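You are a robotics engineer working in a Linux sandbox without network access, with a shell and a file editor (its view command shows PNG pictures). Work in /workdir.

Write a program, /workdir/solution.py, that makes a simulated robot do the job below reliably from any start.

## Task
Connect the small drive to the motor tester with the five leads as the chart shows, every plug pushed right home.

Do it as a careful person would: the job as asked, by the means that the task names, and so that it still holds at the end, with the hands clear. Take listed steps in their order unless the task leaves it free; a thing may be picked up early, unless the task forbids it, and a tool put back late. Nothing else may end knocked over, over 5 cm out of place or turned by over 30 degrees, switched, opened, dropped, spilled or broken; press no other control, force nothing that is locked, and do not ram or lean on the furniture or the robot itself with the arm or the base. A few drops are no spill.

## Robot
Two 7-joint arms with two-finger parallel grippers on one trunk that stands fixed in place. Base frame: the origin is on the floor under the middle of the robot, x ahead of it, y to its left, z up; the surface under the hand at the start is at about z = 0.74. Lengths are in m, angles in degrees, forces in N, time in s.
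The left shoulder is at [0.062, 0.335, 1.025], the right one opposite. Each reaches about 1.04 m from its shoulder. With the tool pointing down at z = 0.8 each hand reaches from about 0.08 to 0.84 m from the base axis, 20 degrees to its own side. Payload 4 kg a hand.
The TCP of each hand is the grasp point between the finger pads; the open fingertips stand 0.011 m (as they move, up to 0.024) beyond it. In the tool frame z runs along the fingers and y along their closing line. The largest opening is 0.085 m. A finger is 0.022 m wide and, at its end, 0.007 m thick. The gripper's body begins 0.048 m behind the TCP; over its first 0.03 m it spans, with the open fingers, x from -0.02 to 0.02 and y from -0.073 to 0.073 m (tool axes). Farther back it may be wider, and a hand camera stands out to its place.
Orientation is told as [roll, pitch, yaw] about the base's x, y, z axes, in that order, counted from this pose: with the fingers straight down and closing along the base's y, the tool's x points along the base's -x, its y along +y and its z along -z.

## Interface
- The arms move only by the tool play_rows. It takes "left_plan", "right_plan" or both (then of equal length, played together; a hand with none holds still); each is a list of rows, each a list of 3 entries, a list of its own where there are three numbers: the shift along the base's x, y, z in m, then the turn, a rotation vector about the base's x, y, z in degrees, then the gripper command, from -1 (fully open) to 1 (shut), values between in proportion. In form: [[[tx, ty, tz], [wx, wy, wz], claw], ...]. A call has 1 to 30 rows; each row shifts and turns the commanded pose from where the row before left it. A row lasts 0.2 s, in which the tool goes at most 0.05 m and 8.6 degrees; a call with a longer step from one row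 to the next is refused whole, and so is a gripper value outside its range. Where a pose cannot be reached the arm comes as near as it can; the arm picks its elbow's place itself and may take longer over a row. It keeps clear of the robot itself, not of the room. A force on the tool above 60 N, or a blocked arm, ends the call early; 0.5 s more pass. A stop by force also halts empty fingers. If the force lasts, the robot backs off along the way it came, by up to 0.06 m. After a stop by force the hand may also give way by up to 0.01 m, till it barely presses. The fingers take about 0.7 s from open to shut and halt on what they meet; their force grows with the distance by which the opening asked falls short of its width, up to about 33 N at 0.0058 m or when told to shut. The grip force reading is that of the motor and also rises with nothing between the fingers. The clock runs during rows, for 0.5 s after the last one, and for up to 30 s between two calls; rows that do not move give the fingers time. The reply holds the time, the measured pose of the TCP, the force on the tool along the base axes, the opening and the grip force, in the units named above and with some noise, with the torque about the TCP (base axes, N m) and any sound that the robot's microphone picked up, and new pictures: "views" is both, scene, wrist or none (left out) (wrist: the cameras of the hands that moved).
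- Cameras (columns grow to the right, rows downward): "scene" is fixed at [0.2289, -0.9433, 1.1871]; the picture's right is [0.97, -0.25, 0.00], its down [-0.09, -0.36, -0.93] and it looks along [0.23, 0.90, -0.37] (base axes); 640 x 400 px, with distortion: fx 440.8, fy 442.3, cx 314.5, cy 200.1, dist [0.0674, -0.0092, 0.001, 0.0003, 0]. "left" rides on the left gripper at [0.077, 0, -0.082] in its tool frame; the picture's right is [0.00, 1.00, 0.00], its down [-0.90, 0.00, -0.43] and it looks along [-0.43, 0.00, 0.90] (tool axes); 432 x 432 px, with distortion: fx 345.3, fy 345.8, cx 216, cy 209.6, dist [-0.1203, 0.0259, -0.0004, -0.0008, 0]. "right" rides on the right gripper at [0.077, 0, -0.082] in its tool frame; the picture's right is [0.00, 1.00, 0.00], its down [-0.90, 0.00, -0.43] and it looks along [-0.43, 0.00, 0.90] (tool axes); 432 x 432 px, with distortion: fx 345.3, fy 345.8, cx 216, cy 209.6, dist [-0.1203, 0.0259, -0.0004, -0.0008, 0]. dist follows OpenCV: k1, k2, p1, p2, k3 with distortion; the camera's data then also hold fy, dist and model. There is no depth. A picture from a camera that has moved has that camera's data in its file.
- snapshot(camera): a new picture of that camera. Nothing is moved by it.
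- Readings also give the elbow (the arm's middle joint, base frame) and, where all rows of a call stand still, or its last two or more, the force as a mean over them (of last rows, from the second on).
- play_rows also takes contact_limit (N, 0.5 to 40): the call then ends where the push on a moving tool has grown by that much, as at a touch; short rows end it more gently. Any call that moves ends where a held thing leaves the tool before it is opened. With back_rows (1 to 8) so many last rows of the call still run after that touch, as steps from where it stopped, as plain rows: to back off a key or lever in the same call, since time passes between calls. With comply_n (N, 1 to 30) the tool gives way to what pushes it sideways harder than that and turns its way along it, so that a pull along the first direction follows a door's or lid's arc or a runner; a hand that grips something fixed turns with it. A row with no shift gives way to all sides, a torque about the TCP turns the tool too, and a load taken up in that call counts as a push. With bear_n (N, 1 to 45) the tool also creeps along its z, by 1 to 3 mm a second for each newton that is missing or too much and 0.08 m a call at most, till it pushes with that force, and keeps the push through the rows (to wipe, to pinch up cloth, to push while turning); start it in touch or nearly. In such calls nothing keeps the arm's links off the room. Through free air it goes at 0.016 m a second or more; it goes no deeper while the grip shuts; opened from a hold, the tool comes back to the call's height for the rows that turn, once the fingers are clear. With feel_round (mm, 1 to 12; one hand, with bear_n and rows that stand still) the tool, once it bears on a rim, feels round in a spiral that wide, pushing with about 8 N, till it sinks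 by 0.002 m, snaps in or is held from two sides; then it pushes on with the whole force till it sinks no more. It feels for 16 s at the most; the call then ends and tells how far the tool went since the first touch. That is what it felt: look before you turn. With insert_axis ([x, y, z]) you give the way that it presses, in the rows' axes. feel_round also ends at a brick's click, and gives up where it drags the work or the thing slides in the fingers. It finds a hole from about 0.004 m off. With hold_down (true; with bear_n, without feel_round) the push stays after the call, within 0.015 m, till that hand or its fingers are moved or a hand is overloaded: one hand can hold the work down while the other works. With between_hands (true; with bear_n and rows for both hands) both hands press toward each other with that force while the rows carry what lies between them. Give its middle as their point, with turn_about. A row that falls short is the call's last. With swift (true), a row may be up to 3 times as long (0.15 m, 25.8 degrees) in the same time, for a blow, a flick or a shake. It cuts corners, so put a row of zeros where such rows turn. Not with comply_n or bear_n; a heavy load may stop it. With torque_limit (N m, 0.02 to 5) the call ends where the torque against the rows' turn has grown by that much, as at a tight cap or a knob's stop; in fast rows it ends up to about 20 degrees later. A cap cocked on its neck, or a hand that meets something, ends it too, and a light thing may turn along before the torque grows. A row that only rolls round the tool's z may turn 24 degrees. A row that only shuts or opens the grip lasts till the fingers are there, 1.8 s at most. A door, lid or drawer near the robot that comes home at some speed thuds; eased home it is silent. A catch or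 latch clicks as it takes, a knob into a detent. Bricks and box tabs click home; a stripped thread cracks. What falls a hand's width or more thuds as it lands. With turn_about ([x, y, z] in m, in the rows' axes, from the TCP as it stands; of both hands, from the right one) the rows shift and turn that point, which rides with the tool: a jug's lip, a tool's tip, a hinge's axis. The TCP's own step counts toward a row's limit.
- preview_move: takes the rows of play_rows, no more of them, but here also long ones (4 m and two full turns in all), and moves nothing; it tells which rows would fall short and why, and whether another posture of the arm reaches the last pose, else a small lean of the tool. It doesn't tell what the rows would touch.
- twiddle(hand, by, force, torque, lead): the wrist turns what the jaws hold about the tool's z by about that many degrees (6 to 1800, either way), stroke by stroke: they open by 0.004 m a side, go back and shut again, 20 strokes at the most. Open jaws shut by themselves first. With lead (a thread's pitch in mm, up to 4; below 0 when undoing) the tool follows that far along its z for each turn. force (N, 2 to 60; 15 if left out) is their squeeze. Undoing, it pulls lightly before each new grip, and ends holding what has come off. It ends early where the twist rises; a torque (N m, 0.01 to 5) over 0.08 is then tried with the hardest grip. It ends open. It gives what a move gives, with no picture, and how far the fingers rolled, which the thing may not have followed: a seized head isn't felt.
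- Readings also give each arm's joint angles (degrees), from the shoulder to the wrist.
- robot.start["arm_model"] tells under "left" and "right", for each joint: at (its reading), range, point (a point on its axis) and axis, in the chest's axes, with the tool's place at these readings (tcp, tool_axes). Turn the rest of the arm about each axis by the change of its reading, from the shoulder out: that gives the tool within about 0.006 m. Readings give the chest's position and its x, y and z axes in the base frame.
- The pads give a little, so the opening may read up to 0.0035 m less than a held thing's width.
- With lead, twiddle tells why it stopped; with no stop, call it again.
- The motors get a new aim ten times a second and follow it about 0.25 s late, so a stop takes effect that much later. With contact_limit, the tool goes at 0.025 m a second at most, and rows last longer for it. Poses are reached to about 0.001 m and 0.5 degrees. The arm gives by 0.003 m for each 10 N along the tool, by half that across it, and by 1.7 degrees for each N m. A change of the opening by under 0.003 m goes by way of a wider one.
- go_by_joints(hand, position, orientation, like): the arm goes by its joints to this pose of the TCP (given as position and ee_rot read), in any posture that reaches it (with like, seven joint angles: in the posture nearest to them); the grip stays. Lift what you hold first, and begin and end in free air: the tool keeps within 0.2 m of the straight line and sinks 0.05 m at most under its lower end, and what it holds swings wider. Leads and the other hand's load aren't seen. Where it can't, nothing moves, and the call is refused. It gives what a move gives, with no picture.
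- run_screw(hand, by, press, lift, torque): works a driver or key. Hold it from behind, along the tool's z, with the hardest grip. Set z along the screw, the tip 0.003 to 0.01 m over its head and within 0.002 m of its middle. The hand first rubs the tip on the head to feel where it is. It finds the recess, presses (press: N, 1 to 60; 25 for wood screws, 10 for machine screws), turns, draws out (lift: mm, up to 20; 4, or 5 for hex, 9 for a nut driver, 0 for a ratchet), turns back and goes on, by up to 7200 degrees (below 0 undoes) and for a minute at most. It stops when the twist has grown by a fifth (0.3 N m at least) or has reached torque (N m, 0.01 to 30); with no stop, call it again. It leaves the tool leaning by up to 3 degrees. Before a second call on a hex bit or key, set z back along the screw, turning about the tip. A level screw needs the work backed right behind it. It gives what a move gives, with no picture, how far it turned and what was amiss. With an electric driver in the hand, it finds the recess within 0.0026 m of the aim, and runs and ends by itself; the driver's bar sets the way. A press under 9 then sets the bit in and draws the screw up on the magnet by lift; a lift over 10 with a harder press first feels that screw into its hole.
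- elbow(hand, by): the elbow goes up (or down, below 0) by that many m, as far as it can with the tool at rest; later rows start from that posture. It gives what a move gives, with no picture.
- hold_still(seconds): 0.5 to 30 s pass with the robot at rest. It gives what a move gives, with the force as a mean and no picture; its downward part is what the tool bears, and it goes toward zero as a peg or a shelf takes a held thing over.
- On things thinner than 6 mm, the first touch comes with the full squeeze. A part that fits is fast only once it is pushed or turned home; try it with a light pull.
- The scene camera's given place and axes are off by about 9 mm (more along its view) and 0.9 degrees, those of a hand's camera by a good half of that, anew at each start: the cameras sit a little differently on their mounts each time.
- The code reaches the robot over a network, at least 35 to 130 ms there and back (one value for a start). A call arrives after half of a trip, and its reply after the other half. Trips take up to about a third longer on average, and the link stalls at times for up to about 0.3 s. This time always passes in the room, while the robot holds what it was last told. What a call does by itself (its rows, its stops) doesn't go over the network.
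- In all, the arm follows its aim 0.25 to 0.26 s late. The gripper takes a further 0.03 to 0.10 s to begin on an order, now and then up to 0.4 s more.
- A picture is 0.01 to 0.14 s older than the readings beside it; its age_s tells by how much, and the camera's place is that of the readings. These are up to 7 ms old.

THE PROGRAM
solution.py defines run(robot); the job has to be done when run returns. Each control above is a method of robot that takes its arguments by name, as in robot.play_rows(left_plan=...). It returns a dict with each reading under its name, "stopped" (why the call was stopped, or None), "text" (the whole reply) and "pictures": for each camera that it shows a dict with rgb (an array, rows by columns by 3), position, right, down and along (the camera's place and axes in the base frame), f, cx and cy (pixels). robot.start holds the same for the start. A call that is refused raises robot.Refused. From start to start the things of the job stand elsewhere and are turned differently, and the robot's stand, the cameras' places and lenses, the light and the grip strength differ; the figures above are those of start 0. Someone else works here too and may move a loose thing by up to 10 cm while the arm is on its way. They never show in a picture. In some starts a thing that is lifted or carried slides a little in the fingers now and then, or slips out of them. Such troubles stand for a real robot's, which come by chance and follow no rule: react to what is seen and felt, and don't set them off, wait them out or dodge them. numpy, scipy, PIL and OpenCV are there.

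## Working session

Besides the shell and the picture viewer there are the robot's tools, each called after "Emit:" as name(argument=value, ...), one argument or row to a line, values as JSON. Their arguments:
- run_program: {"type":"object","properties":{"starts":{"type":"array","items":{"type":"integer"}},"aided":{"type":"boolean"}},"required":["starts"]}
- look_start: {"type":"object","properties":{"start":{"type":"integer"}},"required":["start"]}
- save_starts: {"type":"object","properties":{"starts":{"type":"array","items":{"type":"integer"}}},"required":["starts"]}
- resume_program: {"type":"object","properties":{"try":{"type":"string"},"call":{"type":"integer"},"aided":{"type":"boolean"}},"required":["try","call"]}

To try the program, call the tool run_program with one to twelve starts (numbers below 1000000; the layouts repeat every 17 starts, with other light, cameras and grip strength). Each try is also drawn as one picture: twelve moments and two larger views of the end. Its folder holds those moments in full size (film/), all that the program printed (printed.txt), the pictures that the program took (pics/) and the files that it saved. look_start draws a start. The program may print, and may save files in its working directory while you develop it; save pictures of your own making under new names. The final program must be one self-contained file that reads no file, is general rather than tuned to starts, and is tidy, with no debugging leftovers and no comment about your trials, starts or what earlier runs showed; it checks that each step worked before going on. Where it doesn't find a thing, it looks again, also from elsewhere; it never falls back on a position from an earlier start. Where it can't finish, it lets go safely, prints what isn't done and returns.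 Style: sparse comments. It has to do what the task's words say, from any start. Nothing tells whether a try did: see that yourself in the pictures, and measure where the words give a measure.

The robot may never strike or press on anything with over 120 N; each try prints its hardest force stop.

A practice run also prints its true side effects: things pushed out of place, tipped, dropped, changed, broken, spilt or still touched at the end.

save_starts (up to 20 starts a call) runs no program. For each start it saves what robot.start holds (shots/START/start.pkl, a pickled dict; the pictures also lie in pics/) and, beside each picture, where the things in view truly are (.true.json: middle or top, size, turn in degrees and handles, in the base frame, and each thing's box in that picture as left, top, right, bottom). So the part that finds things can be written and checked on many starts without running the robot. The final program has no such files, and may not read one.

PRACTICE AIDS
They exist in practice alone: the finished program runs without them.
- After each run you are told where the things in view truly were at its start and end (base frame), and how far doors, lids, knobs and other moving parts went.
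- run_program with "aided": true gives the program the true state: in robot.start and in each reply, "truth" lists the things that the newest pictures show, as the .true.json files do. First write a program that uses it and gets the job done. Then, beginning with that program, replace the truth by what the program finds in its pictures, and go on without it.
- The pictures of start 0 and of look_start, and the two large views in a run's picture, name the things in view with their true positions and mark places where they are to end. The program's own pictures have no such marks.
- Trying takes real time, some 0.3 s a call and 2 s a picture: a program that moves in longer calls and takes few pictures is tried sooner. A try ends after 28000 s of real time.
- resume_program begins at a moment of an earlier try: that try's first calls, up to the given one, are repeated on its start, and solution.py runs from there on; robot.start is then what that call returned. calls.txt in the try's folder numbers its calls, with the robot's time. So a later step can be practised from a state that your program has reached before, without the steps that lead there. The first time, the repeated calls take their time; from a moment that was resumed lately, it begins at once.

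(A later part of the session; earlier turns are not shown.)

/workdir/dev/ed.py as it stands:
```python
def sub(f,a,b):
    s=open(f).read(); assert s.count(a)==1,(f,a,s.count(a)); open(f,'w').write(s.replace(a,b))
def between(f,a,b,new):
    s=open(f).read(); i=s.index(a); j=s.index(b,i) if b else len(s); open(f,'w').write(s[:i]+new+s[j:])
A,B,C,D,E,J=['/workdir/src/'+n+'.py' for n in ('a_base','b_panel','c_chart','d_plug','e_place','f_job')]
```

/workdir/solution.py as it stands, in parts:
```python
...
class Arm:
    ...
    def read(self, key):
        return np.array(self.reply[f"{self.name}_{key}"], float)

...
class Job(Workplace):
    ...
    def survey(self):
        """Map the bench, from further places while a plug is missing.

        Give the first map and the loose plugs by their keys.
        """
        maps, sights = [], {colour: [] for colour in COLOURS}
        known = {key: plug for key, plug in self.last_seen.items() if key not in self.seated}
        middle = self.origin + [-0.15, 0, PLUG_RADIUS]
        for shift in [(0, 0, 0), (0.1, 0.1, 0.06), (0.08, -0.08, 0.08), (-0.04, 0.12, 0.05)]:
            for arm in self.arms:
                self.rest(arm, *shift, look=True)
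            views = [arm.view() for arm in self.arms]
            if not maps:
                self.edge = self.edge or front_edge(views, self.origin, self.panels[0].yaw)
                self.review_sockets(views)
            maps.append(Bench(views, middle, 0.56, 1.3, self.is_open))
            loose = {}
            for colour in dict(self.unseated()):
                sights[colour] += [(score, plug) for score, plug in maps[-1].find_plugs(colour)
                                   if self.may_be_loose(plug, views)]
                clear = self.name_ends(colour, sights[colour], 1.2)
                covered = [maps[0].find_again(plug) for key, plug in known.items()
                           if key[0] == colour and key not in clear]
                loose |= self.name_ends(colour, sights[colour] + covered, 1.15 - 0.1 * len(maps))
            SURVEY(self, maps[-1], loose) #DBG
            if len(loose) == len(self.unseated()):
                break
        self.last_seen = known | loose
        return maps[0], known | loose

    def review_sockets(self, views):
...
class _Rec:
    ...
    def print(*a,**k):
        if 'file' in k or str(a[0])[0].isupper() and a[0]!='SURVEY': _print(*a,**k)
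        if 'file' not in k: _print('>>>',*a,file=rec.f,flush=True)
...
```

```bash
cd /workdir && cat src/b_panel.py src/c_chart.py; cat dev/build.sh
```

```text
class Panel:
    """A box's front with its row of five sockets; its x points into the box."""

    def __init__(self, centre, yaw):
        self.centre, self.yaw = centre, yaw
        self.frame = turn(yaw=yaw)
        self.sockets = self.at(lattice(0, SOCKET_PITCH * np.arange(2, -3, -1), 0))
        self.glyphs = []

    def at(self, local):
        return self.centre + np.asarray(local) @ self.frame.T

    def local(self, points):
        return (points - self.centre) @ self.frame


def upright_ring(count):
    return heading(np.arange(count) * 360 / count)[:, [2, 0, 1]]


def disc_contrast(view, centres, frame):
    """How well a dark upright disc on a light ground fits at each centre."""
    grey, contrast = view.grey(), 1.0
    for spoke in upright_ring(8) @ frame.T:
        inner = look_up(grey, view.project(centres + 0.7 * SOCKET_RADIUS * spoke))
        outer = look_up(grey, view.project(centres + 1.3 * SOCKET_RADIUS * spoke))
        contrast = np.minimum(contrast, (outer - inner) / (outer + 10))
    return np.maximum(contrast, 0)


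def find_panels(view):
    """Rows of five sockets in a view from above, as (score, panel)."""
    found, step = [], 0.002
    for height in BENCH_Z + SOCKET_HEIGHT + np.array([0, -0.015, 0.015]):
        centres = lattice(np.arange(0.3, 0.9, step), view.eye[1] + span(0.4, step), height)
        contrast = cv2.dilate(disc_contrast(view, centres, np.eye(3)), np.ones((1, 3)))
        for yaw in span(21, 1.5):
            offsets = np.outer(range(-2, 3), heading(yaw + 90)[:2]) * SOCKET_PITCH / step
            discs = [np.roll(contrast, offset, (0, 1)) for offset in offsets.round().astype(int)]
            score = np.min(discs, 0) + np.mean(discs, 0)
            score[np.min(discs, 0) < 0.1] = 0
            best = np.unravel_index(score.argmax(), score.shape)
            if score[best] > 0.45:
                found.append((score[best], Panel(centres[best], yaw)))
    return found


def measure_socket(view, panel, index):
    """The pixel of a socket's middle, or None where it is not seen whole."""
    window = lattice(0, span(0.02, 0.0005), span(0.02, 0.0005)) @ panel.frame.T
    centres = panel.sockets[index] + window
    contrast = cv2.GaussianBlur(disc_contrast(view, centres, panel.frame), (0, 0), 2)
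    if contrast.max() < 0.15:
        return None
    centre = centres.reshape(-1, 3)[contrast.argmax()]
    spokes = upright_ring(48)
    radii = SOCKET_RADIUS + span(0.0025, 0.0001)
    for _ in range(3):
        points = centre + (spokes @ panel.frame.T)[:, None] * radii[:, None]
        profiles = look_up(view.grey(), view.project(points))
        dark, light = np.median(profiles[:, :8]), profiles[:, -5:].mean(1, keepdims=True)
        edge = radii[-1 - (profiles < (dark + light) / 2)[:, ::-1].argmax(1)]
        terms = np.column_stack([spokes[:, 1:], np.ones(len(spokes))])
        circle = np.linalg.lstsq(terms, edge, rcond=None)[0]
        centre = centre + panel.frame[:, 1:] @ circle[:2]
    if np.std(terms @ circle - edge) > 0.0004 or abs(circle[2] - SOCKET_RADIUS) > 0.001:
        return None
    return view.project(centre)


def adjust(panel, mount, sightings):
    """The panel's pose and the camera's mounting error that best explain the sightings."""
    scale = np.repeat([0.004, 0.008], 3)

    def errors(x):
        sockets = Panel(x[6:9], x[9]).sockets
        misses = [(View(picture, x[:6]).project(sockets[list(seen)]) - list(seen.values())).ravel()
                  for picture, seen in sightings]
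        return np.concatenate(misses + [0.2 * x[:6] / scale])

    fit = least_squares(errors, np.r_[mount, panel.centre, panel.yaw], loss="soft_l1",
                        f_scale=0.5, x_scale=np.r_[scale, scale[:3], 1])
    return Panel(fit.x[6:9], fit.x[9]), fit.x[:6], np.std(fit.fun[:-6])


def panel_tint(panel, views):
    """The camera's colour cast, from the bare metal between the sockets."""
    bare = panel.at(lattice(0, SOCKET_PITCH * (np.arange(4) - 1.5), span(0.008, 0.002)))
    return np.median([look_up(view.tones(), view.project(bare)) for view in views], (0, 1, 2))


def calibrate(arm, panel):
    """Look at a panel from several sides to fix both it and the hand's camera."""
    outlooks = [(0.28, -15, 5, 0), (0.24, -20, 45, 0), (0.24, -36, 0, -8), (0.24, -18, -18, 0),
                (0.24, 5, 20, 10), (0.22, -5, 0, 7), (0.27, -30, 25, 0), (0.26, -10, -10, 5)]
    sightings, views = [], []
    for count, (distance, pitch, yaw, above) in enumerate(outlooks, 1):
        view = arm.look_at(panel.centre, distance, pitch, panel.yaw + arm.side * yaw, above)
        if not sightings:
            near = [item for item in find_panels(view) if within(item[1].centre, panel.centre, 0.1)]
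            _, panel = max(near, key=lambda item: item[0], default=(0, panel))
        seen = {i: pixel for i in range(5) if (pixel := measure_socket(view, panel, i)) is not None}
        if len(seen) < 3:
            continue
        sightings.append((view.picture, seen))
        panel, arm.mount, error = adjust(panel, arm.mount, sightings)
        if count >= 6 and len(sightings) >= 5 and error < 0.6:
            views = [View(picture, arm.mount) for picture, _ in sightings]
            arm.tint = panel_tint(panel, views)
            panel.glyphs = panel_glyphs(panel, views)
            return panel
    raise Stuck(f"the {arm.name} row of sockets could not be measured")


def hue_share(tones, colour, ground=0.0):
    """How far each pixel is on the way from the ground's colour (0) to a lead's (1)."""
    hue, ratios = np.float32(HUES[colour]) - ground, tones[..., :2] - ground
    along, across = ratios @ hue, np.abs(ratios @ np.float32([hue[1], -hue[0]]))
    return np.where(across < 0.5 * along, along / (hue @ hue), 0)


def glyph(patch):
    """A label's lettering at a standard size, and its log aspect ratio."""
    paper = cv2.morphologyEx(cv2.GaussianBlur(patch, (0, 0), 2), cv2.MORPH_CLOSE, np.ones((41, 41)))
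    ink = np.maximum(1 - (patch + 1) / (paper + 1), 0)
    ink /= max(ink.max(), 0.1)
    bold = cv2.GaussianBlur(ink, (0, 0), 3.5)
    _, parts = cv2.connectedComponents(np.uint8(bold > 0.3 * bold.max()))
    rim = np.concatenate([parts[:, 0], parts[:, -1]])
    middle = len(patch) // 2
    strong = parts[middle][bold[middle] > 0.6 * bold.max()]
    places = np.argwhere(np.isin(parts, np.setdiff1d(strong, rim)) & (ink > 0.45))[:, ::-1]
    if len(places) < 30:
        return None
    low, high = np.percentile(places, [1, 99], axis=0)
    grid = lattice(span(0.6, 0.04), span(0.6, 0.04), 0)[..., :2]
    shape = look_up(ink, (low + high) / 2 + grid * (high - low))
    shape = cv2.GaussianBlur(shape, (0, 0), 1.2) - cv2.GaussianBlur(shape, (0, 0), 5)
    return shape.ravel() / np.linalg.norm(shape), np.log(np.divide(*(high - low + 1)))


def likeness(label, glyphs):
    """How well the best of these pictures of a label matches another."""
    return max([label[0] @ shape - 0.5 * abs(label[1] - aspect) for shape, aspect in glyphs] + [0])


def panel_glyphs(panel, views):
    """The label over each socket, from the views that face it best."""
    views = sorted(views, key=lambda v: panel.local(v.eye)[0] / norm(panel.local(v.eye)))[:3]
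    window = lattice(0, -span(0.026, 0.0004), 0.026 - span(0.014, 0.0004)).swapaxes(0, 1)
    labels = [socket + window @ panel.frame.T for socket in panel.sockets]
    patches = [[look_up(view.grey(), view.project(label)) for view in views] for label in labels]
    return [list(filter(None, map(glyph, each))) for each in patches]


def chart_bar(view, colour):
    """The left and right end of a colour's bar on the chart, in pixels."""
    share = hue_share(view.tones(), colour)
    for least in (0.45, 0.35, 0.25):
        _, parts, stats, _ = cv2.connectedComponentsWithStats(np.uint8(share > least))
        for part in 1 + np.argsort(-stats[1:, cv2.CC_STAT_AREA])[:4]:
            places = np.argwhere(parts == part)[:, ::-1]
            if len(places) < 300 or not view.contains(places).all():
                continue
            spread, axes = np.linalg.eigh(np.cov(places.T))
            width, length = np.sqrt(12 * spread)
            if 8 * width < length < 25 * width and len(places) > 0.9 * width * length:
                half = axes[:, 1] * np.sign(axes[0, 1]) * length / 2
                return places.mean(0) + half, places.mean(0) - half
    return None


def read_chart(view, panels):
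    """For each panel, the socket that each colour belongs in; None if it is not clear."""
    bars = [chart_bar(view, colour) for colour in HUES]
    if any(bar is None for bar in bars):
        return None
    bars = np.float32(bars)
    corners = bars[[bars[:, 0, 1].argmax(), bars[:, 0, 1].argmin()]].reshape(4, 2)
    to_pixels = cv2.getPerspectiveTransform(np.float32([[0, 0], [1, 0], [0, 1], [1, 1]]), corners)
    rows = cv2.perspectiveTransform(bars, np.linalg.inv(to_pixels))[..., 1].mean(1)
    pitch, wiring = np.median(np.diff(np.sort(rows))), []
    for panel, column in zip(panels, (-0.275, 1.275)):
        labels = []
        for row in rows:
            window = lattice(column + span(0.2, 0.0025), row + pitch * (span(0.4, 0.011) - 0.07), 0)
            pixels = cv2.perspectiveTransform(window[..., :2].swapaxes(0, 1), to_pixels)
            labels.append(glyph(look_up(view.grey(), pixels)))
        if None in labels:
            return None
        fit = np.array([[likeness(label, glyphs) for glyphs in panel.glyphs] for label in labels])
        orders = sorted(itertools.permutations(range(5)), key=lambda o: -fit[range(4), o[:4]].sum())
        best, second = (fit[range(4), order[:4]] for order in orders[:2])
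        print("chart", best.min().round(2), (best.sum() - second.sum()).round(2)) #DBG
        if best.min() < 0.5 or best.sum() - second.sum() < 0.15:
            return None
        wiring.append(dict(zip(COLOURS, orders[0])))
    return wiring


cd /workdir
if [ "$1" = final ]; then cat src/*.py | grep -v '#DBG' > solution.py; else cat src/*.py $1 dev/rec.py > solution.py; fi
python3 -m py_compile solution.py && wc -l solution.py
```

```bash
cd /workdir && cat > /tmp/e.py <<'EOF'
exec(open('dev/ed.py').read())
sub(J,'''        return maps[0], known | loose
''','''        return maps[0], dict(self.last_seen)
''')
EOF
python3 /tmp/e.py; sh dev/build.sh final; awk 'length>100' solution.py; python3 -m pyflakes solution.py 2>&1 | head; python3 - <<'EOF'
import ast,re
src=open('/workdir/solution.py').read(); t=ast.parse(src)
for f in ast.walk(t):
    if isinstance(f,ast.FunctionDef):
        st={n.id for n in ast.walk(f) if isinstance(n,ast.Name) and isinstance(n.ctx,ast.Store)}|{a.arg for a in f.args.args}
        ld={n.id for n in ast.walk(f) if isinstance(n,ast.Name) and isinstance(n.ctx,ast.Load)}
        if st-ld-{'_','self'}: print('unused',f.name,st-ld-{'_','self'})
        if len(re.findall(r'\b'+f.name+r'\b',src))<2: print('uncalled',f.name)
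for n in re.findall(r'^\s*([A-Z_]+) =',src,re.M):
    if len(re.findall(r'\b'+n+r'\b',src))<2: print('const',n)
EOF
grep -n "print\|open(\|#" solution.py; tail -c 300 solution.py | cat -A | tail -3
```

```text
1336 solution.py
python3.13: No module named pyflakes
uncalled run
39:# Log ratios red/green and blue/green, against a neutral surface.
557:        nearest = np.where(is_open(points, overhang=0.014), np.inf, 0)
566:        # Past the bench's edge a pale floor would count as white.
567:        self.lead("white")[~is_open(points)] = 0
740:    def is_open(self, points, margin=0.004, overhang=0.0):
839:                and place.is_open(np.array([goal, result.centre]), 0.04).all()
1057:            pushed_off = not self.is_open(plug.at([0.1, 0, 0]), 0.04)
1079:            # Unless they go towards the boxes, the fingers can stretch a connected lead.
1331:        print("All five leads are connected as the chart shows, and every plug is home.")
1334:        print(f"Not finished: {trouble}. Not plugged in: {left or 'none, but not all seen home'}.")
        print(f"Not finished: {trouble}. Not plugged in: {left or 'none, but not all seen home'}.")$
    finally:$
        job.withdraw()$
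```

Emit:
run_program(
  starts=[2000,2001,2002,2003,2004,2005,2006,2007,2008,2009,2010,2011],
)

```text
start 2000: the program ran to its end; ended at 596 s after 261 calls; force stops 0; side effects: none; picture: runs/025_start2000/film.png
truly, at the start (base frame, m): blue lead middle [0.328, -0.027, 0.743]; blue plug middle [0.326, 0.255, 0.747], turned 0.0 degrees; blue plug middle [0.33, -0.309, 0.747], turned -180.0 degrees; white lead middle [0.421, 0.0, 0.743]; white plug middle [0.431, 0.279, 0.747], turned -2.0 degrees; white plug middle [0.411, -0.28, 0.747], turned 178.0 degrees; red lead middle [0.402, 0.087, 0.743]; red plug middle [0.427, 0.368, 0.747], turned -6.0 degrees; red plug middle [0.38, -0.195, 0.747], turned 175.0 degrees; green lead middle [0.537, -0.131, 0.743]; green plug middle [0.496, 0.148, 0.747], turned 8.0 degrees; green plug middle [0.578, -0.41, 0.747], turned -174.0 degrees; yellow lead middle [0.547, 0.015, 0.744]; yellow plug middle [0.559, 0.296, 0.747], turned -3.0 degrees; yellow plug middle [0.509, -0.263, 0.748], turned 163.0 degrees
truly, at the end (base frame, m): blue lead middle [0.458, -0.023, 0.769]; blue plug middle [0.596, 0.1, 0.796], turned -90.0 degrees; blue plug middle [0.596, -0.155, 0.796], turned -90.0 degrees; white lead middle [0.465, -0.134, 0.771]; white plug middle [0.593, 0.01, 0.796], turned -90.0 degrees; white plug middle [0.593, -0.29, 0.797], turned -90.0 degrees; red lead middle [0.49, -0.006, 0.768]; red plug middle [0.596, 0.19, 0.796], turned -90.0 degrees; red plug middle [0.596, -0.2, 0.796], turned -90.0 degrees; green lead middle [0.46, -0.06, 0.767]; green plug middle [0.596, 0.055, 0.796], turned 160.0 degrees; green plug middle [0.596, -0.11, 0.796], turned -90.0 degrees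; yellow lead middle [0.491, -0.053, 0.765]; yellow plug middle [0.596, 0.145, 0.796], turned -90.0 degrees; yellow plug middle [0.596, -0.245, 0.796], turned -90.0 degrees
All five leads are connected as the chart shows, and every plug is home.

start 2001: the program ran to its end; ended at 691 s after 300 calls; force stops 0; side effects: none; picture: runs/025_start2001/film.png
truly, at the start (base frame, m): blue lead middle [0.321, -0.05, 0.743]; blue plug middle [0.324, 0.232, 0.747], turned -1.0 degrees; blue plug middle [0.318, -0.332, 0.747], turned 179.0 degrees; white lead middle [0.344, -0.131, 0.743]; white plug middle [0.352, 0.148, 0.747], turned -2.0 degrees; white plug middle [0.336, -0.41, 0.747], turned 178.0 degrees; red lead middle [0.392, 0.051, 0.743]; red plug middle [0.392, 0.333, 0.747], turned 0.0 degrees; red plug middle [0.393, -0.231, 0.747], turned -180.0 degrees; green lead middle [0.487, -0.063, 0.743]; green plug middle [0.443, 0.214, 0.747], turned 10.0 degrees; green plug middle [0.546, -0.337, 0.747], turned -173.0 degrees; yellow lead middle [0.536, 0.054, 0.744]; yellow plug middle [0.59, 0.331, 0.747], turned -12.0 degrees; yellow plug middle [0.462, -0.217, 0.748], turned 160.0 degrees; wiring chart middle [0.843, -0.05, 0.963], turned -90.0 degrees
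truly, at the end (base frame, m): blue lead middle [0.407, -0.021, 0.772]; blue plug middle [0.546, 0.1, 0.796], turned -90.0 degrees; blue plug middle [0.546, -0.155, 0.796], turned -90.0 degrees; white lead middle [0.414, -0.136, 0.771]; white plug middle [0.543, 0.01, 0.795], turned -90.0 degrees; white plug middle [0.543, -0.29, 0.796], turned -90.0 degrees; red lead middle [0.44, -0.004, 0.765]; red plug middle [0.546, 0.19, 0.796], turned -90.0 degrees; red plug middle [0.546, -0.2, 0.796], turned -90.0 degrees; green lead middle [0.405, -0.039, 0.767]; green plug middle [0.546, 0.055, 0.796], turned -103.0 degrees; green plug middle [0.546, -0.11, 0.796], turned -89.0 degrees; yellow lead middle [0.442, -0.046, 0.766]; yellow plug middle [0.546, 0.145, 0.796], turned -90.0 degrees; yellow plug middle [0.546, -0.245, 0.796], turned -90.0 degrees
All five leads are connected as the chart shows, and every plug is home.

start 2002: the program ran to its end; ended at 578 s after 262 calls; force stops 0; side effects: none; picture: runs/025_start2002/film.png
truly, at the start (base frame, m): blue lead middle [0.376, 0.107, 0.743]; blue plug middle [0.383, 0.389, 0.747], turned -2.0 degrees; blue plug middle [0.368, -0.175, 0.747], turned 178.0 degrees; white lead middle [0.433, -0.098, 0.743]; white plug middle [0.454, 0.18, 0.747], turned -5.0 degrees; white plug middle [0.412, -0.377, 0.747], turned 175.0 degrees; red lead middle [0.487, 0.086, 0.744]; red plug middle [0.509, 0.366, 0.747], turned -7.0 degrees; red plug middle [0.46, -0.194, 0.747], turned 165.0 degrees; green lead middle [0.554, -0.083, 0.743]; green plug middle [0.594, 0.195, 0.747], turned -9.0 degrees; green plug middle [0.504, -0.36, 0.747], turned 172.0 degrees; yellow lead middle [0.504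, 0.082, 0.745]; yellow plug middle [0.455, 0.36, 0.747], turned 9.0 degrees; yellow plug middle [0.559, -0.194, 0.748], turned -161.0 degrees; wiring chart middle [0.893, 0.0, 0.963], turned -90.0 degrees
truly, at the end (base frame, m): blue lead middle [0.458, 0.029, 0.77]; blue plug middle [0.596, 0.15, 0.796], turned -90.0 degrees; blue plug middle [0.596, -0.105, 0.796], turned -89.0 degrees; white lead middle [0.464, -0.088, 0.771]; white plug middle [0.593, 0.06, 0.796], turned -90.0 degrees; white plug middle [0.593, -0.24, 0.796], turned -90.0 degrees; red lead middle [0.49, 0.047, 0.768]; red plug middle [0.596, 0.24, 0.796], turned -90.0 degrees; red plug middle [0.596, -0.15, 0.796], turned -90.0 degrees; green lead middle [0.459, -0.006, 0.768]; green plug middle [0.596, 0.105, 0.796], turned 155.0 degrees; green plug middle [0.596, -0.06, 0.796], turned -90.0 degrees; yellow lead middle [0.491, 0.0, 0.766]; yellow plug middle [0.596, 0.195, 0.796], turned -90.0 degrees; yellow plug middle [0.596, -0.195, 0.796], turned -90.0 degrees
All five leads are connected as the chart shows, and every plug is home.

start 2003: the program ran to its end; ended at 878 s after 353 calls; force stops 0; side effects: none; picture: runs/025_start2003/film.png
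truly, at the start (base frame, m): blue lead middle [0.284, 0.023, 0.743]; blue plug middle [0.27, 0.304, 0.747], turned 3.0 degrees; blue plug middle [0.298, -0.259, 0.747], turned -177.0 degrees; white lead middle [0.424, -0.055, 0.744]; white plug middle [0.469, 0.22, 0.748], turned -15.0 degrees; white plug middle [0.387, -0.332, 0.747], turned 172.0 degrees; red lead middle [0.39, 0.107, 0.743]; red plug middle [0.392, 0.389, 0.747], turned 0.0 degrees; red plug middle [0.388, -0.175, 0.747], turned 180.0 degrees; green lead middle [0.545, -0.118, 0.743]; green plug middle [0.548, 0.164, 0.747], turned -1.0 degrees; green plug middle [0.542, -0.4, 0.747], turned 179.0 degrees; yellow lead middle [0.458, 0.02, 0.743]; yellow plug middle [0.451, 0.301, 0.747], turned -6.0 degrees; yellow plug middle [0.466, -0.262, 0.747], turned -179.0 degrees; wiring chart middle [0.843, 0.0, 0.963], turned -90.0 degrees
truly, at the end (base frame, m): blue lead middle [0.418, -0.01, 0.775]; blue plug middle [0.546, 0.15, 0.796], turned -90.0 degrees; blue plug middle [0.546, -0.105, 0.796], turned -90.0 degrees; white lead middle [0.429, -0.067, 0.766]; white plug middle [0.543, 0.06, 0.796], turned -91.0 degrees; white plug middle [0.543, -0.24, 0.796], turned -90.0 degrees; red lead middle [0.437, 0.039, 0.766]; red plug middle [0.546, 0.24, 0.796], turned -89.0 degrees; red plug middle [0.546, -0.15, 0.796], turned -91.0 degrees; green lead middle [0.417, -0.018, 0.771]; green plug middle [0.546, 0.105, 0.796], turned -90.0 degrees; green plug middle [0.546, -0.06, 0.796], turned -90.0 degrees; yellow lead middle [0.445, -0.008, 0.766]; yellow plug middle [0.546, 0.195, 0.796], turned -96.0 degrees; yellow plug middle [0.546, -0.195, 0.796], turned -90.0 degrees
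All five leads are connected as the chart shows, and every plug is home.

start 2004: the program ran to its end; ended at 809 s after 333 calls; force stops 0; side effects: none; picture: runs/025_start2004/film.png
truly, at the start (base frame, m): blue lead middle [0.474, -0.011, 0.744]; blue plug middle [0.426, 0.266, 0.747], turned 10.0 degrees; blue plug middle [0.519, -0.289, 0.748], turned -175.0 degrees; white lead middle [0.54, -0.066, 0.743]; white plug middle [0.596, 0.206, 0.747], turned -10.0 degrees; white plug middle [0.47, -0.335, 0.747], turned 168.0 degrees; red lead middle [0.505, -0.009, 0.745]; red plug middle [0.487, 0.271, 0.747], turned 4.0 degrees; red plug middle [0.562, -0.283, 0.747], turned -159.0 degrees; green lead middle [0.556, -0.112, 0.75]; green plug middle [0.566, 0.158, 0.748], turned 14.0 degrees; green plug middle [0.551, -0.377, 0.749], turned -151.0 degrees; yellow lead middle [0.637, -0.063, 0.743]; yellow plug middle [0.64, 0.219, 0.747], turned -1.0 degrees; yellow plug middle [0.633, -0.345, 0.747], turned 179.0 degrees
truly, at the end (base frame, m): blue lead middle [0.509, -0.074, 0.766]; blue plug middle [0.646, 0.05, 0.796], turned -90.0 degrees; blue plug middle [0.646, -0.205, 0.796], turned -90.0 degrees; white lead middle [0.531, -0.165, 0.765]; white plug middle [0.643, -0.04, 0.796], turned -90.0 degrees; white plug middle [0.643, -0.339, 0.795], turned -93.0 degrees; red lead middle [0.537, -0.054, 0.767]; red plug middle [0.646, 0.14, 0.796], turned -90.0 degrees; red plug middle [0.646, -0.25, 0.796], turned -90.0 degrees; green lead middle [0.506, -0.11, 0.767]; green plug middle [0.646, 0.005, 0.796], turned -90.0 degrees; green plug middle [0.646, -0.16, 0.796], turned -90.0 degrees; yellow lead middle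 [0.541, -0.101, 0.766]; yellow plug middle [0.646, 0.095, 0.796], turned -90.0 degrees; yellow plug middle [0.646, -0.295, 0.796], turned -90.0 degrees
All five leads are connected as the chart shows, and every plug is home.

start 2005: the program ran to its end; ended at 605 s after 267 calls; force stops 0; side effects: none; picture: runs/025_start2005/film.png
truly, at the start (base frame, m): blue lead middle [0.391, 0.088, 0.743]; blue plug middle [0.439, 0.366, 0.747], turned -10.0 degrees; blue plug middle [0.343, -0.19, 0.747], turned 170.0 degrees; white lead middle [0.484, 0.1, 0.743]; white plug middle [0.492, 0.372, 0.747], turned 15.0 degrees; white plug middle [0.468, -0.17, 0.747], turned -165.0 degrees; red lead middle [0.511, -0.105, 0.743]; red plug middle [0.592, 0.165, 0.747], turned -16.0 degrees; red plug middle [0.448, -0.379, 0.747], turned 173.0 degrees; green lead middle [0.472, -0.049, 0.746]; green plug middle [0.465, 0.232, 0.747], turned -7.0 degrees; green plug middle [0.501, -0.329, 0.747], turned -178.0 degrees; yellow lead middle [0.556, 0.079, 0.745]; yellow plug middle [0.593, 0.359, 0.747], turned -7.0 degrees; yellow plug middle [0.516, -0.2, 0.747], turned 172.0 degrees
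truly, at the end (base frame, m): blue lead middle [0.458, 0.027, 0.768]; blue plug middle [0.596, 0.15, 0.796], turned -90.0 degrees; blue plug middle [0.596, -0.105, 0.796], turned -90.0 degrees; white lead middle [0.482, -0.062, 0.768]; white plug middle [0.593, 0.06, 0.796], turned -90.0 degrees; white plug middle [0.593, -0.24, 0.796], turned -91.0 degrees; red lead middle [0.492, 0.037, 0.764]; red plug middle [0.596, 0.24, 0.796], turned -90.0 degrees; red plug middle [0.596, -0.15, 0.796], turned -90.0 degrees; green lead middle [0.46, -0.006, 0.766]; green plug middle [0.596, 0.105, 0.796], turned -90.0 degrees; green plug middle [0.596, -0.06, 0.796], turned -90.0 degrees; yellow lead middle [0.491, 0.003, 0.766]; yellow plug middle [0.596, 0.195, 0.796], turned -90.0 degrees; yellow plug middle [0.596, -0.195, 0.796], turned -90.0 degrees
All five leads are connected as the chart shows, and every plug is home.

start 2006: the program ran to its end; ended at 626 s after 284 calls; force stops 0; side effects: none; picture: runs/025_start2006/film.png
truly, at the start (base frame, m): blue lead middle [0.313, 0.021, 0.743]; blue plug middle [0.313, 0.303, 0.747], turned 0.0 degrees; blue plug middle [0.314, -0.261, 0.747], turned -180.0 degrees; white lead middle [0.408, -0.173, 0.743]; white plug middle [0.368, 0.104, 0.747], turned 9.0 degrees; white plug middle [0.456, -0.448, 0.747], turned -169.0 degrees; red lead middle [0.46, -0.193, 0.743]; red plug middle [0.42, 0.087, 0.747], turned 6.0 degrees; red plug middle [0.501, -0.472, 0.747], turned -173.0 degrees; green lead middle [0.427, -0.073, 0.743]; green plug middle [0.394, 0.206, 0.747], turned 4.0 degrees; green plug middle [0.495, -0.346, 0.748], turned -159.0 degrees; yellow lead middle [0.482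, 0.014, 0.744]; yellow plug middle [0.511, 0.294, 0.747], turned -5.0 degrees; yellow plug middle [0.416, -0.258, 0.752], turned 156.0 degrees; ear defenders middle [0.815, 0.39, 0.781], turned -78.0 degrees
truly, at the end (base frame, m): blue lead middle [0.409, -0.073, 0.769]; blue plug middle [0.546, 0.05, 0.796], turned -90.0 degrees; blue plug middle [0.546, -0.205, 0.796], turned -90.0 degrees; white lead middle [0.415, -0.187, 0.771]; white plug middle [0.543, -0.04, 0.797], turned -90.0 degrees; white plug middle [0.544, -0.34, 0.796], turned -90.0 degrees; red lead middle [0.441, -0.063, 0.771]; red plug middle [0.546, 0.14, 0.796], turned 170.0 degrees; red plug middle [0.546, -0.25, 0.796], turned -90.0 degrees; green lead middle [0.417, -0.115, 0.768]; green plug middle [0.546, 0.005, 0.796], turned 54.0 degrees; green plug middle [0.546, -0.16, 0.796], turned -90.0 degrees; yellow lead middle [0.441, -0.096, 0.767]; yellow plug middle [0.545, 0.095, 0.796], turned -89.0 degrees; yellow plug middle [0.546, -0.295, 0.796], turned -90.0 degrees
All five leads are connected as the chart shows, and every plug is home.

start 2007: the program ran to its end; ended at 699 s after 286 calls; force stops 0; side effects: none; picture: runs/025_start2007/film.png
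truly, at the start (base frame, m): blue lead middle [0.323, -0.088, 0.743]; blue plug middle [0.31, 0.193, 0.747], turned 1.0 degrees; blue plug middle [0.339, -0.37, 0.747], turned -177.0 degrees; white lead middle [0.291, 0.027, 0.743]; white plug middle [0.303, 0.307, 0.747], turned -3.0 degrees; white plug middle [0.279, -0.252, 0.747], turned 178.0 degrees; red lead middle [0.468, 0.104, 0.743]; red plug middle [0.424, 0.382, 0.747], turned 4.0 degrees; red plug middle [0.516, -0.174, 0.747], turned -171.0 degrees; green lead middle [0.444, 0.007, 0.744]; green plug middle [0.505, 0.277, 0.747], turned -28.0 degrees; green plug middle [0.435, -0.274, 0.747], turned 179.0 degrees; yellow lead middle [0.523, -0.068, 0.743]; yellow plug middle [0.517, 0.214, 0.747], turned 1.0 degrees; yellow plug middle [0.529, -0.35, 0.747], turned -179.0 degrees; wiring chart middle [0.843, 0.0, 0.963], turned -90.0 degrees
truly, at the end (base frame, m): blue lead middle [0.408, 0.023, 0.769]; blue plug middle [0.546, 0.15, 0.796], turned -90.0 degrees; blue plug middle [0.546, -0.105, 0.796], turned -90.0 degrees; white lead middle [0.414, -0.086, 0.772]; white plug middle [0.543, 0.06, 0.796], turned -90.0 degrees; white plug middle [0.544, -0.24, 0.796], turned -90.0 degrees; red lead middle [0.439, 0.046, 0.769]; red plug middle [0.546, 0.24, 0.796], turned -90.0 degrees; red plug middle [0.546, -0.15, 0.796], turned -90.0 degrees; green lead middle [0.402, 0.027, 0.765]; green plug middle [0.546, 0.105, 0.796], turned -90.0 degrees; green plug middle [0.546, -0.06, 0.796], turned -90.0 degrees; yellow lead middle [0.439, 0.0, 0.767]; yellow plug middle [0.546, 0.195, 0.796], turned -90.0 degrees; yellow plug middle [0.546, -0.195, 0.796], turned -105.0 degrees
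All five leads are connected as the chart shows, and every plug is home.

start 2008: the program ran to its end; ended at 640 s after 273 calls; force stops 0; side effects: none; picture: runs/025_start2008/film.png
truly, at the start (base frame, m): blue lead middle [0.35, -0.024, 0.743]; blue plug middle [0.365, 0.258, 0.747], turned -3.0 degrees; blue plug middle [0.335, -0.305, 0.747], turned 177.0 degrees; white lead middle [0.457, -0.234, 0.743]; white plug middle [0.439, 0.045, 0.747], turned 5.0 degrees; white plug middle [0.486, -0.512, 0.747], turned -174.0 degrees; red lead middle [0.408, -0.032, 0.743]; red plug middle [0.404, 0.248, 0.747], turned 7.0 degrees; red plug middle [0.434, -0.306, 0.747], turned -159.0 degrees; green lead middle [0.585, -0.009, 0.743]; green plug middle [0.605, 0.273, 0.747], turned -4.0 degrees; green plug middle [0.565, -0.29, 0.747], turned 176.0 degrees; yellow lead middle [0.509, -0.136, 0.744]; yellow plug middle [0.566, 0.14, 0.747], turned -12.0 degrees; yellow plug middle [0.449, -0.411, 0.748], turned 166.0 degrees
truly, at the end (base frame, m): blue lead middle [0.458, -0.074, 0.768]; blue plug middle [0.596, 0.05, 0.796], turned -90.0 degrees; blue plug middle [0.596, -0.205, 0.796], turned -90.0 degrees; white lead middle [0.467, -0.181, 0.765]; white plug middle [0.593, -0.04, 0.796], turned -90.0 degrees; white plug middle [0.594, -0.34, 0.796], turned -90.0 degrees; red lead middle [0.489, -0.057, 0.773]; red plug middle [0.596, 0.14, 0.796], turned -90.0 degrees; red plug middle [0.596, -0.25, 0.796], turned -90.0 degrees; green lead middle [0.464, -0.114, 0.765]; green plug middle [0.596, 0.005, 0.796], turned -90.0 degrees; green plug middle [0.596, -0.16, 0.796], turned -39.0 degrees; yellow lead middle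 [0.492, -0.101, 0.764]; yellow plug middle [0.596, 0.095, 0.796], turned -90.0 degrees; yellow plug middle [0.596, -0.295, 0.796], turned -90.0 degrees
All five leads are connected as the chart shows, and every plug is home.

start 2009: the program ran to its end; ended at 671 s after 286 calls; force stops 0; side effects: none; picture: runs/025_start2009/film.png
truly, at the start (base frame, m): blue lead middle [0.424, -0.189, 0.743]; blue plug middle [0.387, 0.091, 0.747], turned 8.0 degrees; blue plug middle [0.461, -0.469, 0.747], turned -172.0 degrees; white lead middle [0.434, -0.01, 0.744]; white plug middle [0.433, 0.27, 0.747], turned 1.0 degrees; white plug middle [0.415, -0.288, 0.748], turned 168.0 degrees; red lead middle [0.586, -0.214, 0.743]; red plug middle [0.637, 0.063, 0.747], turned -2.0 degrees; red plug middle [0.529, -0.489, 0.747], turned 170.0 degrees; green lead middle [0.573, 0.006, 0.744]; green plug middle [0.538, 0.284, 0.747], turned 8.0 degrees; green plug middle [0.643, -0.263, 0.747], turned -167.0 degrees; yellow lead middle [0.568, -0.005, 0.744]; yellow plug middle [0.597, 0.274, 0.747], turned -6.0 degrees; yellow plug middle [0.585, -0.283, 0.748], turned -170.0 degrees
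truly, at the end (base frame, m): blue lead middle [0.516, -0.105, 0.771]; blue plug middle [0.646, 0.05, 0.796], turned -90.0 degrees; blue plug middle [0.646, -0.205, 0.796], turned -90.0 degrees; white lead middle [0.52, -0.167, 0.773]; white plug middle [0.644, -0.04, 0.796], turned -90.0 degrees; white plug middle [0.643, -0.34, 0.797], turned -90.0 degrees; red lead middle [0.541, -0.058, 0.766]; red plug middle [0.646, 0.14, 0.796], turned 159.0 degrees; red plug middle [0.646, -0.25, 0.796], turned -90.0 degrees; green lead middle [0.508, -0.058, 0.767]; green plug middle [0.646, 0.005, 0.796], turned -90.0 degrees; green plug middle [0.646, -0.16, 0.796], turned 89.0 degrees; yellow lead middle [0.538, -0.098, 0.774]; yellow plug middle [0.646, 0.095, 0.796], turned -90.0 degrees; yellow plug middle [0.646, -0.295, 0.796], turned -90.0 degrees
All five leads are connected as the chart shows, and every plug is home.

start 2010: the program ran to its end; ended at 885 s after 364 calls; force stops 0; side effects: none; picture: runs/025_start2010/film.png
truly, at the start (base frame, m): blue lead middle [0.24, 0.005, 0.743]; blue plug middle [0.234, 0.287, 0.747], turned 1.0 degrees; blue plug middle [0.245, -0.277, 0.747], turned -179.0 degrees; white lead middle [0.31, 0.163, 0.743]; white plug middle [0.3, 0.442, 0.747], turned 2.0 degrees; white plug middle [0.32, -0.117, 0.747], turned -178.0 degrees; red lead middle [0.44, -0.051, 0.743]; red plug middle [0.465, 0.229, 0.747], turned -5.0 degrees; red plug middle [0.419, -0.331, 0.747], turned 176.0 degrees; green lead middle [0.449, -0.043, 0.744]; green plug middle [0.403, 0.235, 0.747], turned 7.0 degrees; green plug middle [0.49, -0.321, 0.747], turned -175.0 degrees; yellow lead middle [0.38,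 0.09, 0.743]; yellow plug middle [0.389, 0.371, 0.747], turned -2.0 degrees; yellow plug middle [0.371, -0.192, 0.747], turned 178.0 degrees; wiring chart middle [0.793, 0.05, 0.963], turned -90.0 degrees
truly, at the end (base frame, m): blue lead middle [0.359, 0.075, 0.767]; blue plug middle [0.496, 0.2, 0.796], turned -90.0 degrees; blue plug middle [0.496, -0.055, 0.796], turned -90.0 degrees; white lead middle [0.368, -0.026, 0.765]; white plug middle [0.493, 0.11, 0.795], turned -90.0 degrees; white plug middle [0.494, -0.19, 0.796], turned -90.0 degrees; red lead middle [0.397, 0.084, 0.767]; red plug middle [0.496, 0.29, 0.796], turned 98.0 degrees; red plug middle [0.496, -0.1, 0.796], turned -90.0 degrees; green lead middle [0.383, 0.091, 0.78]; green plug middle [0.496, 0.155, 0.796], turned 90.0 degrees; green plug middle [0.496, -0.01, 0.796], turned -90.0 degrees; yellow lead middle [0.416, 0.068, 0.774]; yellow plug middle [0.495, 0.245, 0.795], turned -90.0 degrees; yellow plug middle [0.495, -0.145, 0.796], turned -90.0 degrees
All five leads are connected as the chart shows, and every plug is home.

start 2011: the program ran to its end; ended at 650 s after 264 calls; force stops 0; side effects: none; picture: runs/025_start2011/film.png
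truly, at the start (base frame, m): blue lead middle [0.337, -0.039, 0.743]; blue plug middle [0.343, 0.243, 0.747], turned -1.0 degrees; blue plug middle [0.331, -0.321, 0.747], turned 179.0 degrees; white lead middle [0.403, -0.04, 0.743]; white plug middle [0.403, 0.239, 0.747], turned 0.0 degrees; white plug middle [0.404, -0.32, 0.747], turned -180.0 degrees; red lead middle [0.535, -0.197, 0.743]; red plug middle [0.573, 0.082, 0.747], turned -1.0 degrees; red plug middle [0.487, -0.473, 0.747], turned 174.0 degrees; green lead middle [0.522, -0.092, 0.746]; green plug middle [0.484, 0.183, 0.747], turned -7.0 degrees; green plug middle [0.588, -0.364, 0.747], turned -173.0 degrees; yellow lead middle [0.486, 0.013, 0.745]; yellow plug middle [0.498, 0.293, 0.747], turned -178.0 degrees; yellow plug middle [0.521, -0.254, 0.753], turned 30.0 degrees
truly, at the end (base frame, m): blue lead middle [0.458, -0.066, 0.778]; blue plug middle [0.596, 0.05, 0.796], turned -90.0 degrees; blue plug middle [0.596, -0.205, 0.796], turned -90.0 degrees; white lead middle [0.467, -0.187, 0.765]; white plug middle [0.593, -0.04, 0.797], turned -90.0 degrees; white plug middle [0.593, -0.34, 0.796], turned -90.0 degrees; red lead middle [0.497, -0.069, 0.764]; red plug middle [0.596, 0.14, 0.796], turned -91.0 degrees; red plug middle [0.596, -0.25, 0.796], turned -90.0 degrees; green lead middle [0.484, -0.115, 0.771]; green plug middle [0.596, 0.005, 0.796], turned -31.0 degrees; green plug middle [0.596, -0.16, 0.796], turned -90.0 degrees; yellow lead middle [0.491, -0.101, 0.771]; yellow plug middle [0.596, 0.095, 0.796], turned 91.0 degrees; yellow plug middle [0.596, -0.295, 0.796], turned 90.0 degrees
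All five leads are connected as the chart shows, and every plug is home.
```

View /workdir/runs/025_start2010/film.png

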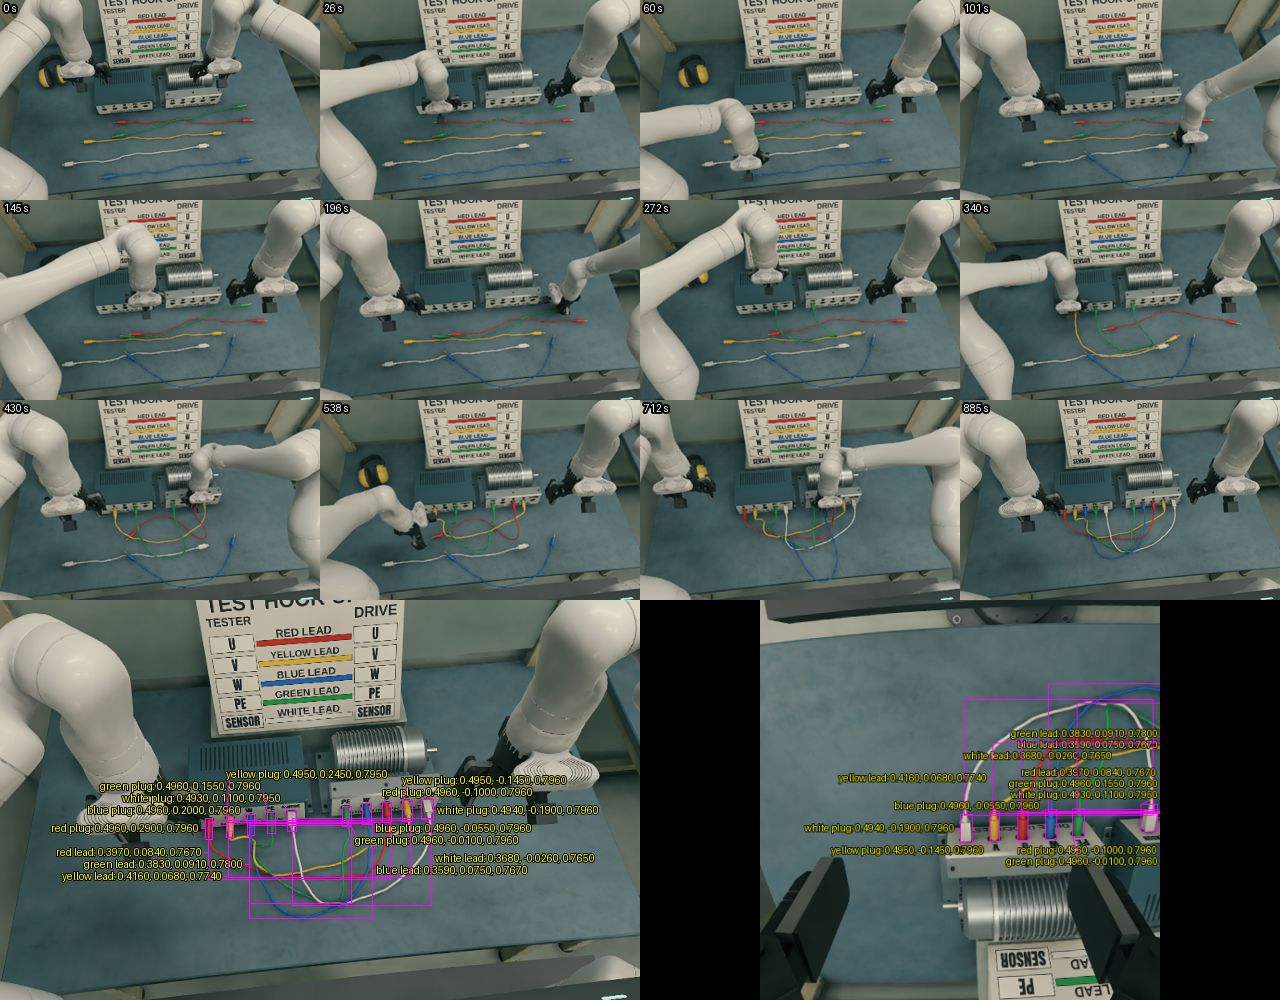

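```bash
cd /workdir; cp solution.py dev/final_v7.py; ls runs/025_start2010 runs/025_start2010/film; ls runs/025_start2010/pics | tail -12; head -c 1500 runs/025_start2010/calls.txt; cat runs/025_start2010/printed.txt | tail -5 | cut -c1-300
```

```text
runs/025_start2010:
calls.txt
film
film.png
pics
printed.txt
solution.py

runs/025_start2010/film:
00_0s.png
01_26s.png
02_60s.png
03_101s.png
04_145s.png
05_196s.png
06_272s.png
07_340s.png
08_430s.png
09_538s.png
10_712s.png
11_885s.png
382_left.json
382_left.png
392_left.json
392_left.png
404_left.json
404_left.png
405_left.json
405_left.png
408_right.json
408_right.png
409_right.json
409_right.png
1 1.0 s play_rows
2 2.5 s play_rows
3 4.5 s play_rows
4 7.3 s play_rows
5 9.2 s play_rows
6 11.4 s play_rows
7 14.7 s play_rows
8 17.8 s play_rows
9 20.7 s play_rows
10 23.7 s play_rows
11 26.0 s play_rows
12 28.1 s play_rows
13 29.1 s go_by_joints
14 31.8 s play_rows
15 35.3 s play_rows
16 38.4 s play_rows
17 41.1 s play_rows
18 44.1 s play_rows
19 46.4 s play_rows
20 49.8 s play_rows
21 52.4 s play_rows
22 52.5 s snapshot
23 52.5 s snapshot
24 59.9 s play_rows
25 61.4 s play_rows
26 64.1 s play_rows
27 68.7 s play_rows
28 80.2 s play_rows
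29 82.2 s play_rows
30 82.2 s snapshot
31 82.3 s snapshot
32 92.7 s play_rows
33 94.1 s play_rows
34 96.8 s play_rows
35 101.3 s play_rows
36 112.8 s play_rows
37 114.6 s play_rows
38 114.6 s snapshot
39 114.7 s snapshot
40 124.4 s play_rows
41 125.7 s play_rows
42 128.6 s play_rows
43 133.2 s play_rows
44 144.5 s play_rows
45 146.7 s play_rows
46 146.8 s snapshot
47 146.8 s snapshot
48 157.7 s play_rows
49 159.0 s play_rows
50 161.9 s play_rows
51 164.0 s play_rows
52 175.5 s play_rows
53 177.7 s play_rows
54 177.7 s snapshot
55 177.8 s snapshot
56 186.3 s play_rows
57 188.0 s play_rows
58 190.9 s play_rows
59 192.3 s play_rows
60 193.3 s play_rows
61 195.1 s play_rows
62 196.2 s play_rows
63 197.8 s play_rows
64 201.3 s play_rows
65 203.1 s play_rows
66 203.9 s play_rows
67 205.5 s play_rows
68 208.1 s play_rows
69 209.5 s play_rows
70 210.8 s play_rows
71 212.2 s play_rows
72 213.0 s play_rows
73 214.6 s play_rows
74 215.7 s play_rows
7All five leads are connected as the chart shows, and every plug is home.
```

```bash
cd /workdir && cat > dev/ends.py <<'EOF'
import sys,glob,cv2,numpy as np
rows=[]
for run in sys.argv[1:]:
    ims=[]
    for h in ('left','right'):
        f=sorted(glob.glob(f'{run}/pics/*_{h}.png'))[-1]
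        im=cv2.imread(f)[::-1,::-1][170:340,20:412].copy()
        cv2.putText(im,run[-4:]+h[0],(3,165),0,0.45,(255,255,255),1); ims.append(im)
    rows.append(np.hstack(ims))
if len(rows)%2: rows.append(0*rows[0])
cv2.imwrite('/tmp/a.png',np.vstack([np.hstack(rows[i:i+2]) for i in range(0,len(rows),2)]))
EOF
python3 dev/ends.py runs/025*
```

```text
(no output)
```

View /tmp/a.png

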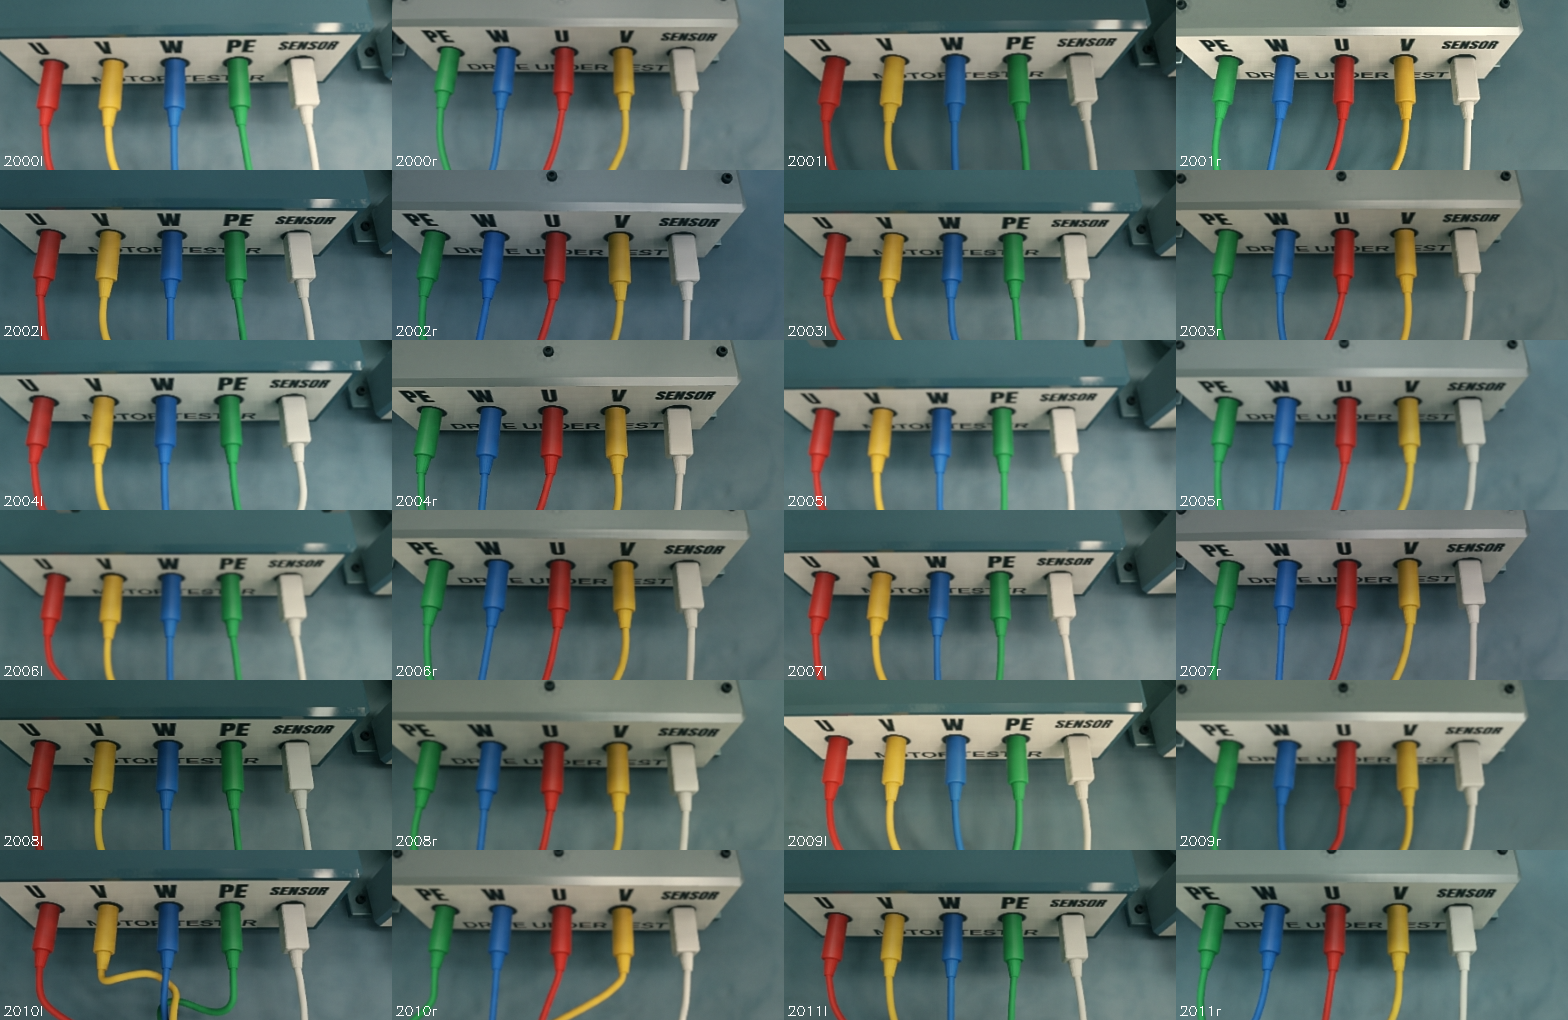

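```bash
cd /workdir && cat > dev/sheet.py <<'EOF'
import sys,glob,cv2,numpy as np,os
run,a,b=sys.argv[1],int(sys.argv[2]),int(sys.argv[3]); h=sys.argv[4] if len(sys.argv)>4 else '*'
ims=[]
for f in sorted(glob.glob(f'{run}/pics/*_{h}.png')):
    n=int(os.path.basename(f).split('_')[0])
    if a<=n<=b and 'scene' not in f:
        im=cv2.resize(cv2.imread(f)[::-1,::-1],(250,250),interpolation=cv2.INTER_AREA); cv2.putText(im,os.path.basename(f)[:5],(3,245),0,0.5,(255,255,255),1); ims.append(im)
while len(ims)%7: ims.append(0*ims[0])
cv2.imwrite('/tmp/a.png',np.vstack([np.hstack(ims[i:i+7]) for i in range(0,len(ims),7)]))
EOF
python3 dev/sheet.py runs/025_start2010 150 300; grep -n "" runs/025_start2010/calls.txt | awk 'NR%20==0'
```

```text
20:20 49.8 s play_rows
40:40 124.4 s play_rows
60:60 193.3 s play_rows
80:80 237.3 s play_rows
100:100 275.5 s snapshot
120:120 329.8 s play_rows
140:140 371.6 s play_rows
160:160 414.1 s play_rows
180:180 456.9 s play_rows
200:200 511.1 s play_rows
220:220 559.7 s play_rows
240:240 603.1 s play_rows
260:260 656.4 s play_rows
280:280 697.1 s play_rows
300:300 737.3 s snapshot
320:320 791.2 s play_rows
340:340 838.3 s play_rows
360:360 876.8 s play_rows
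```

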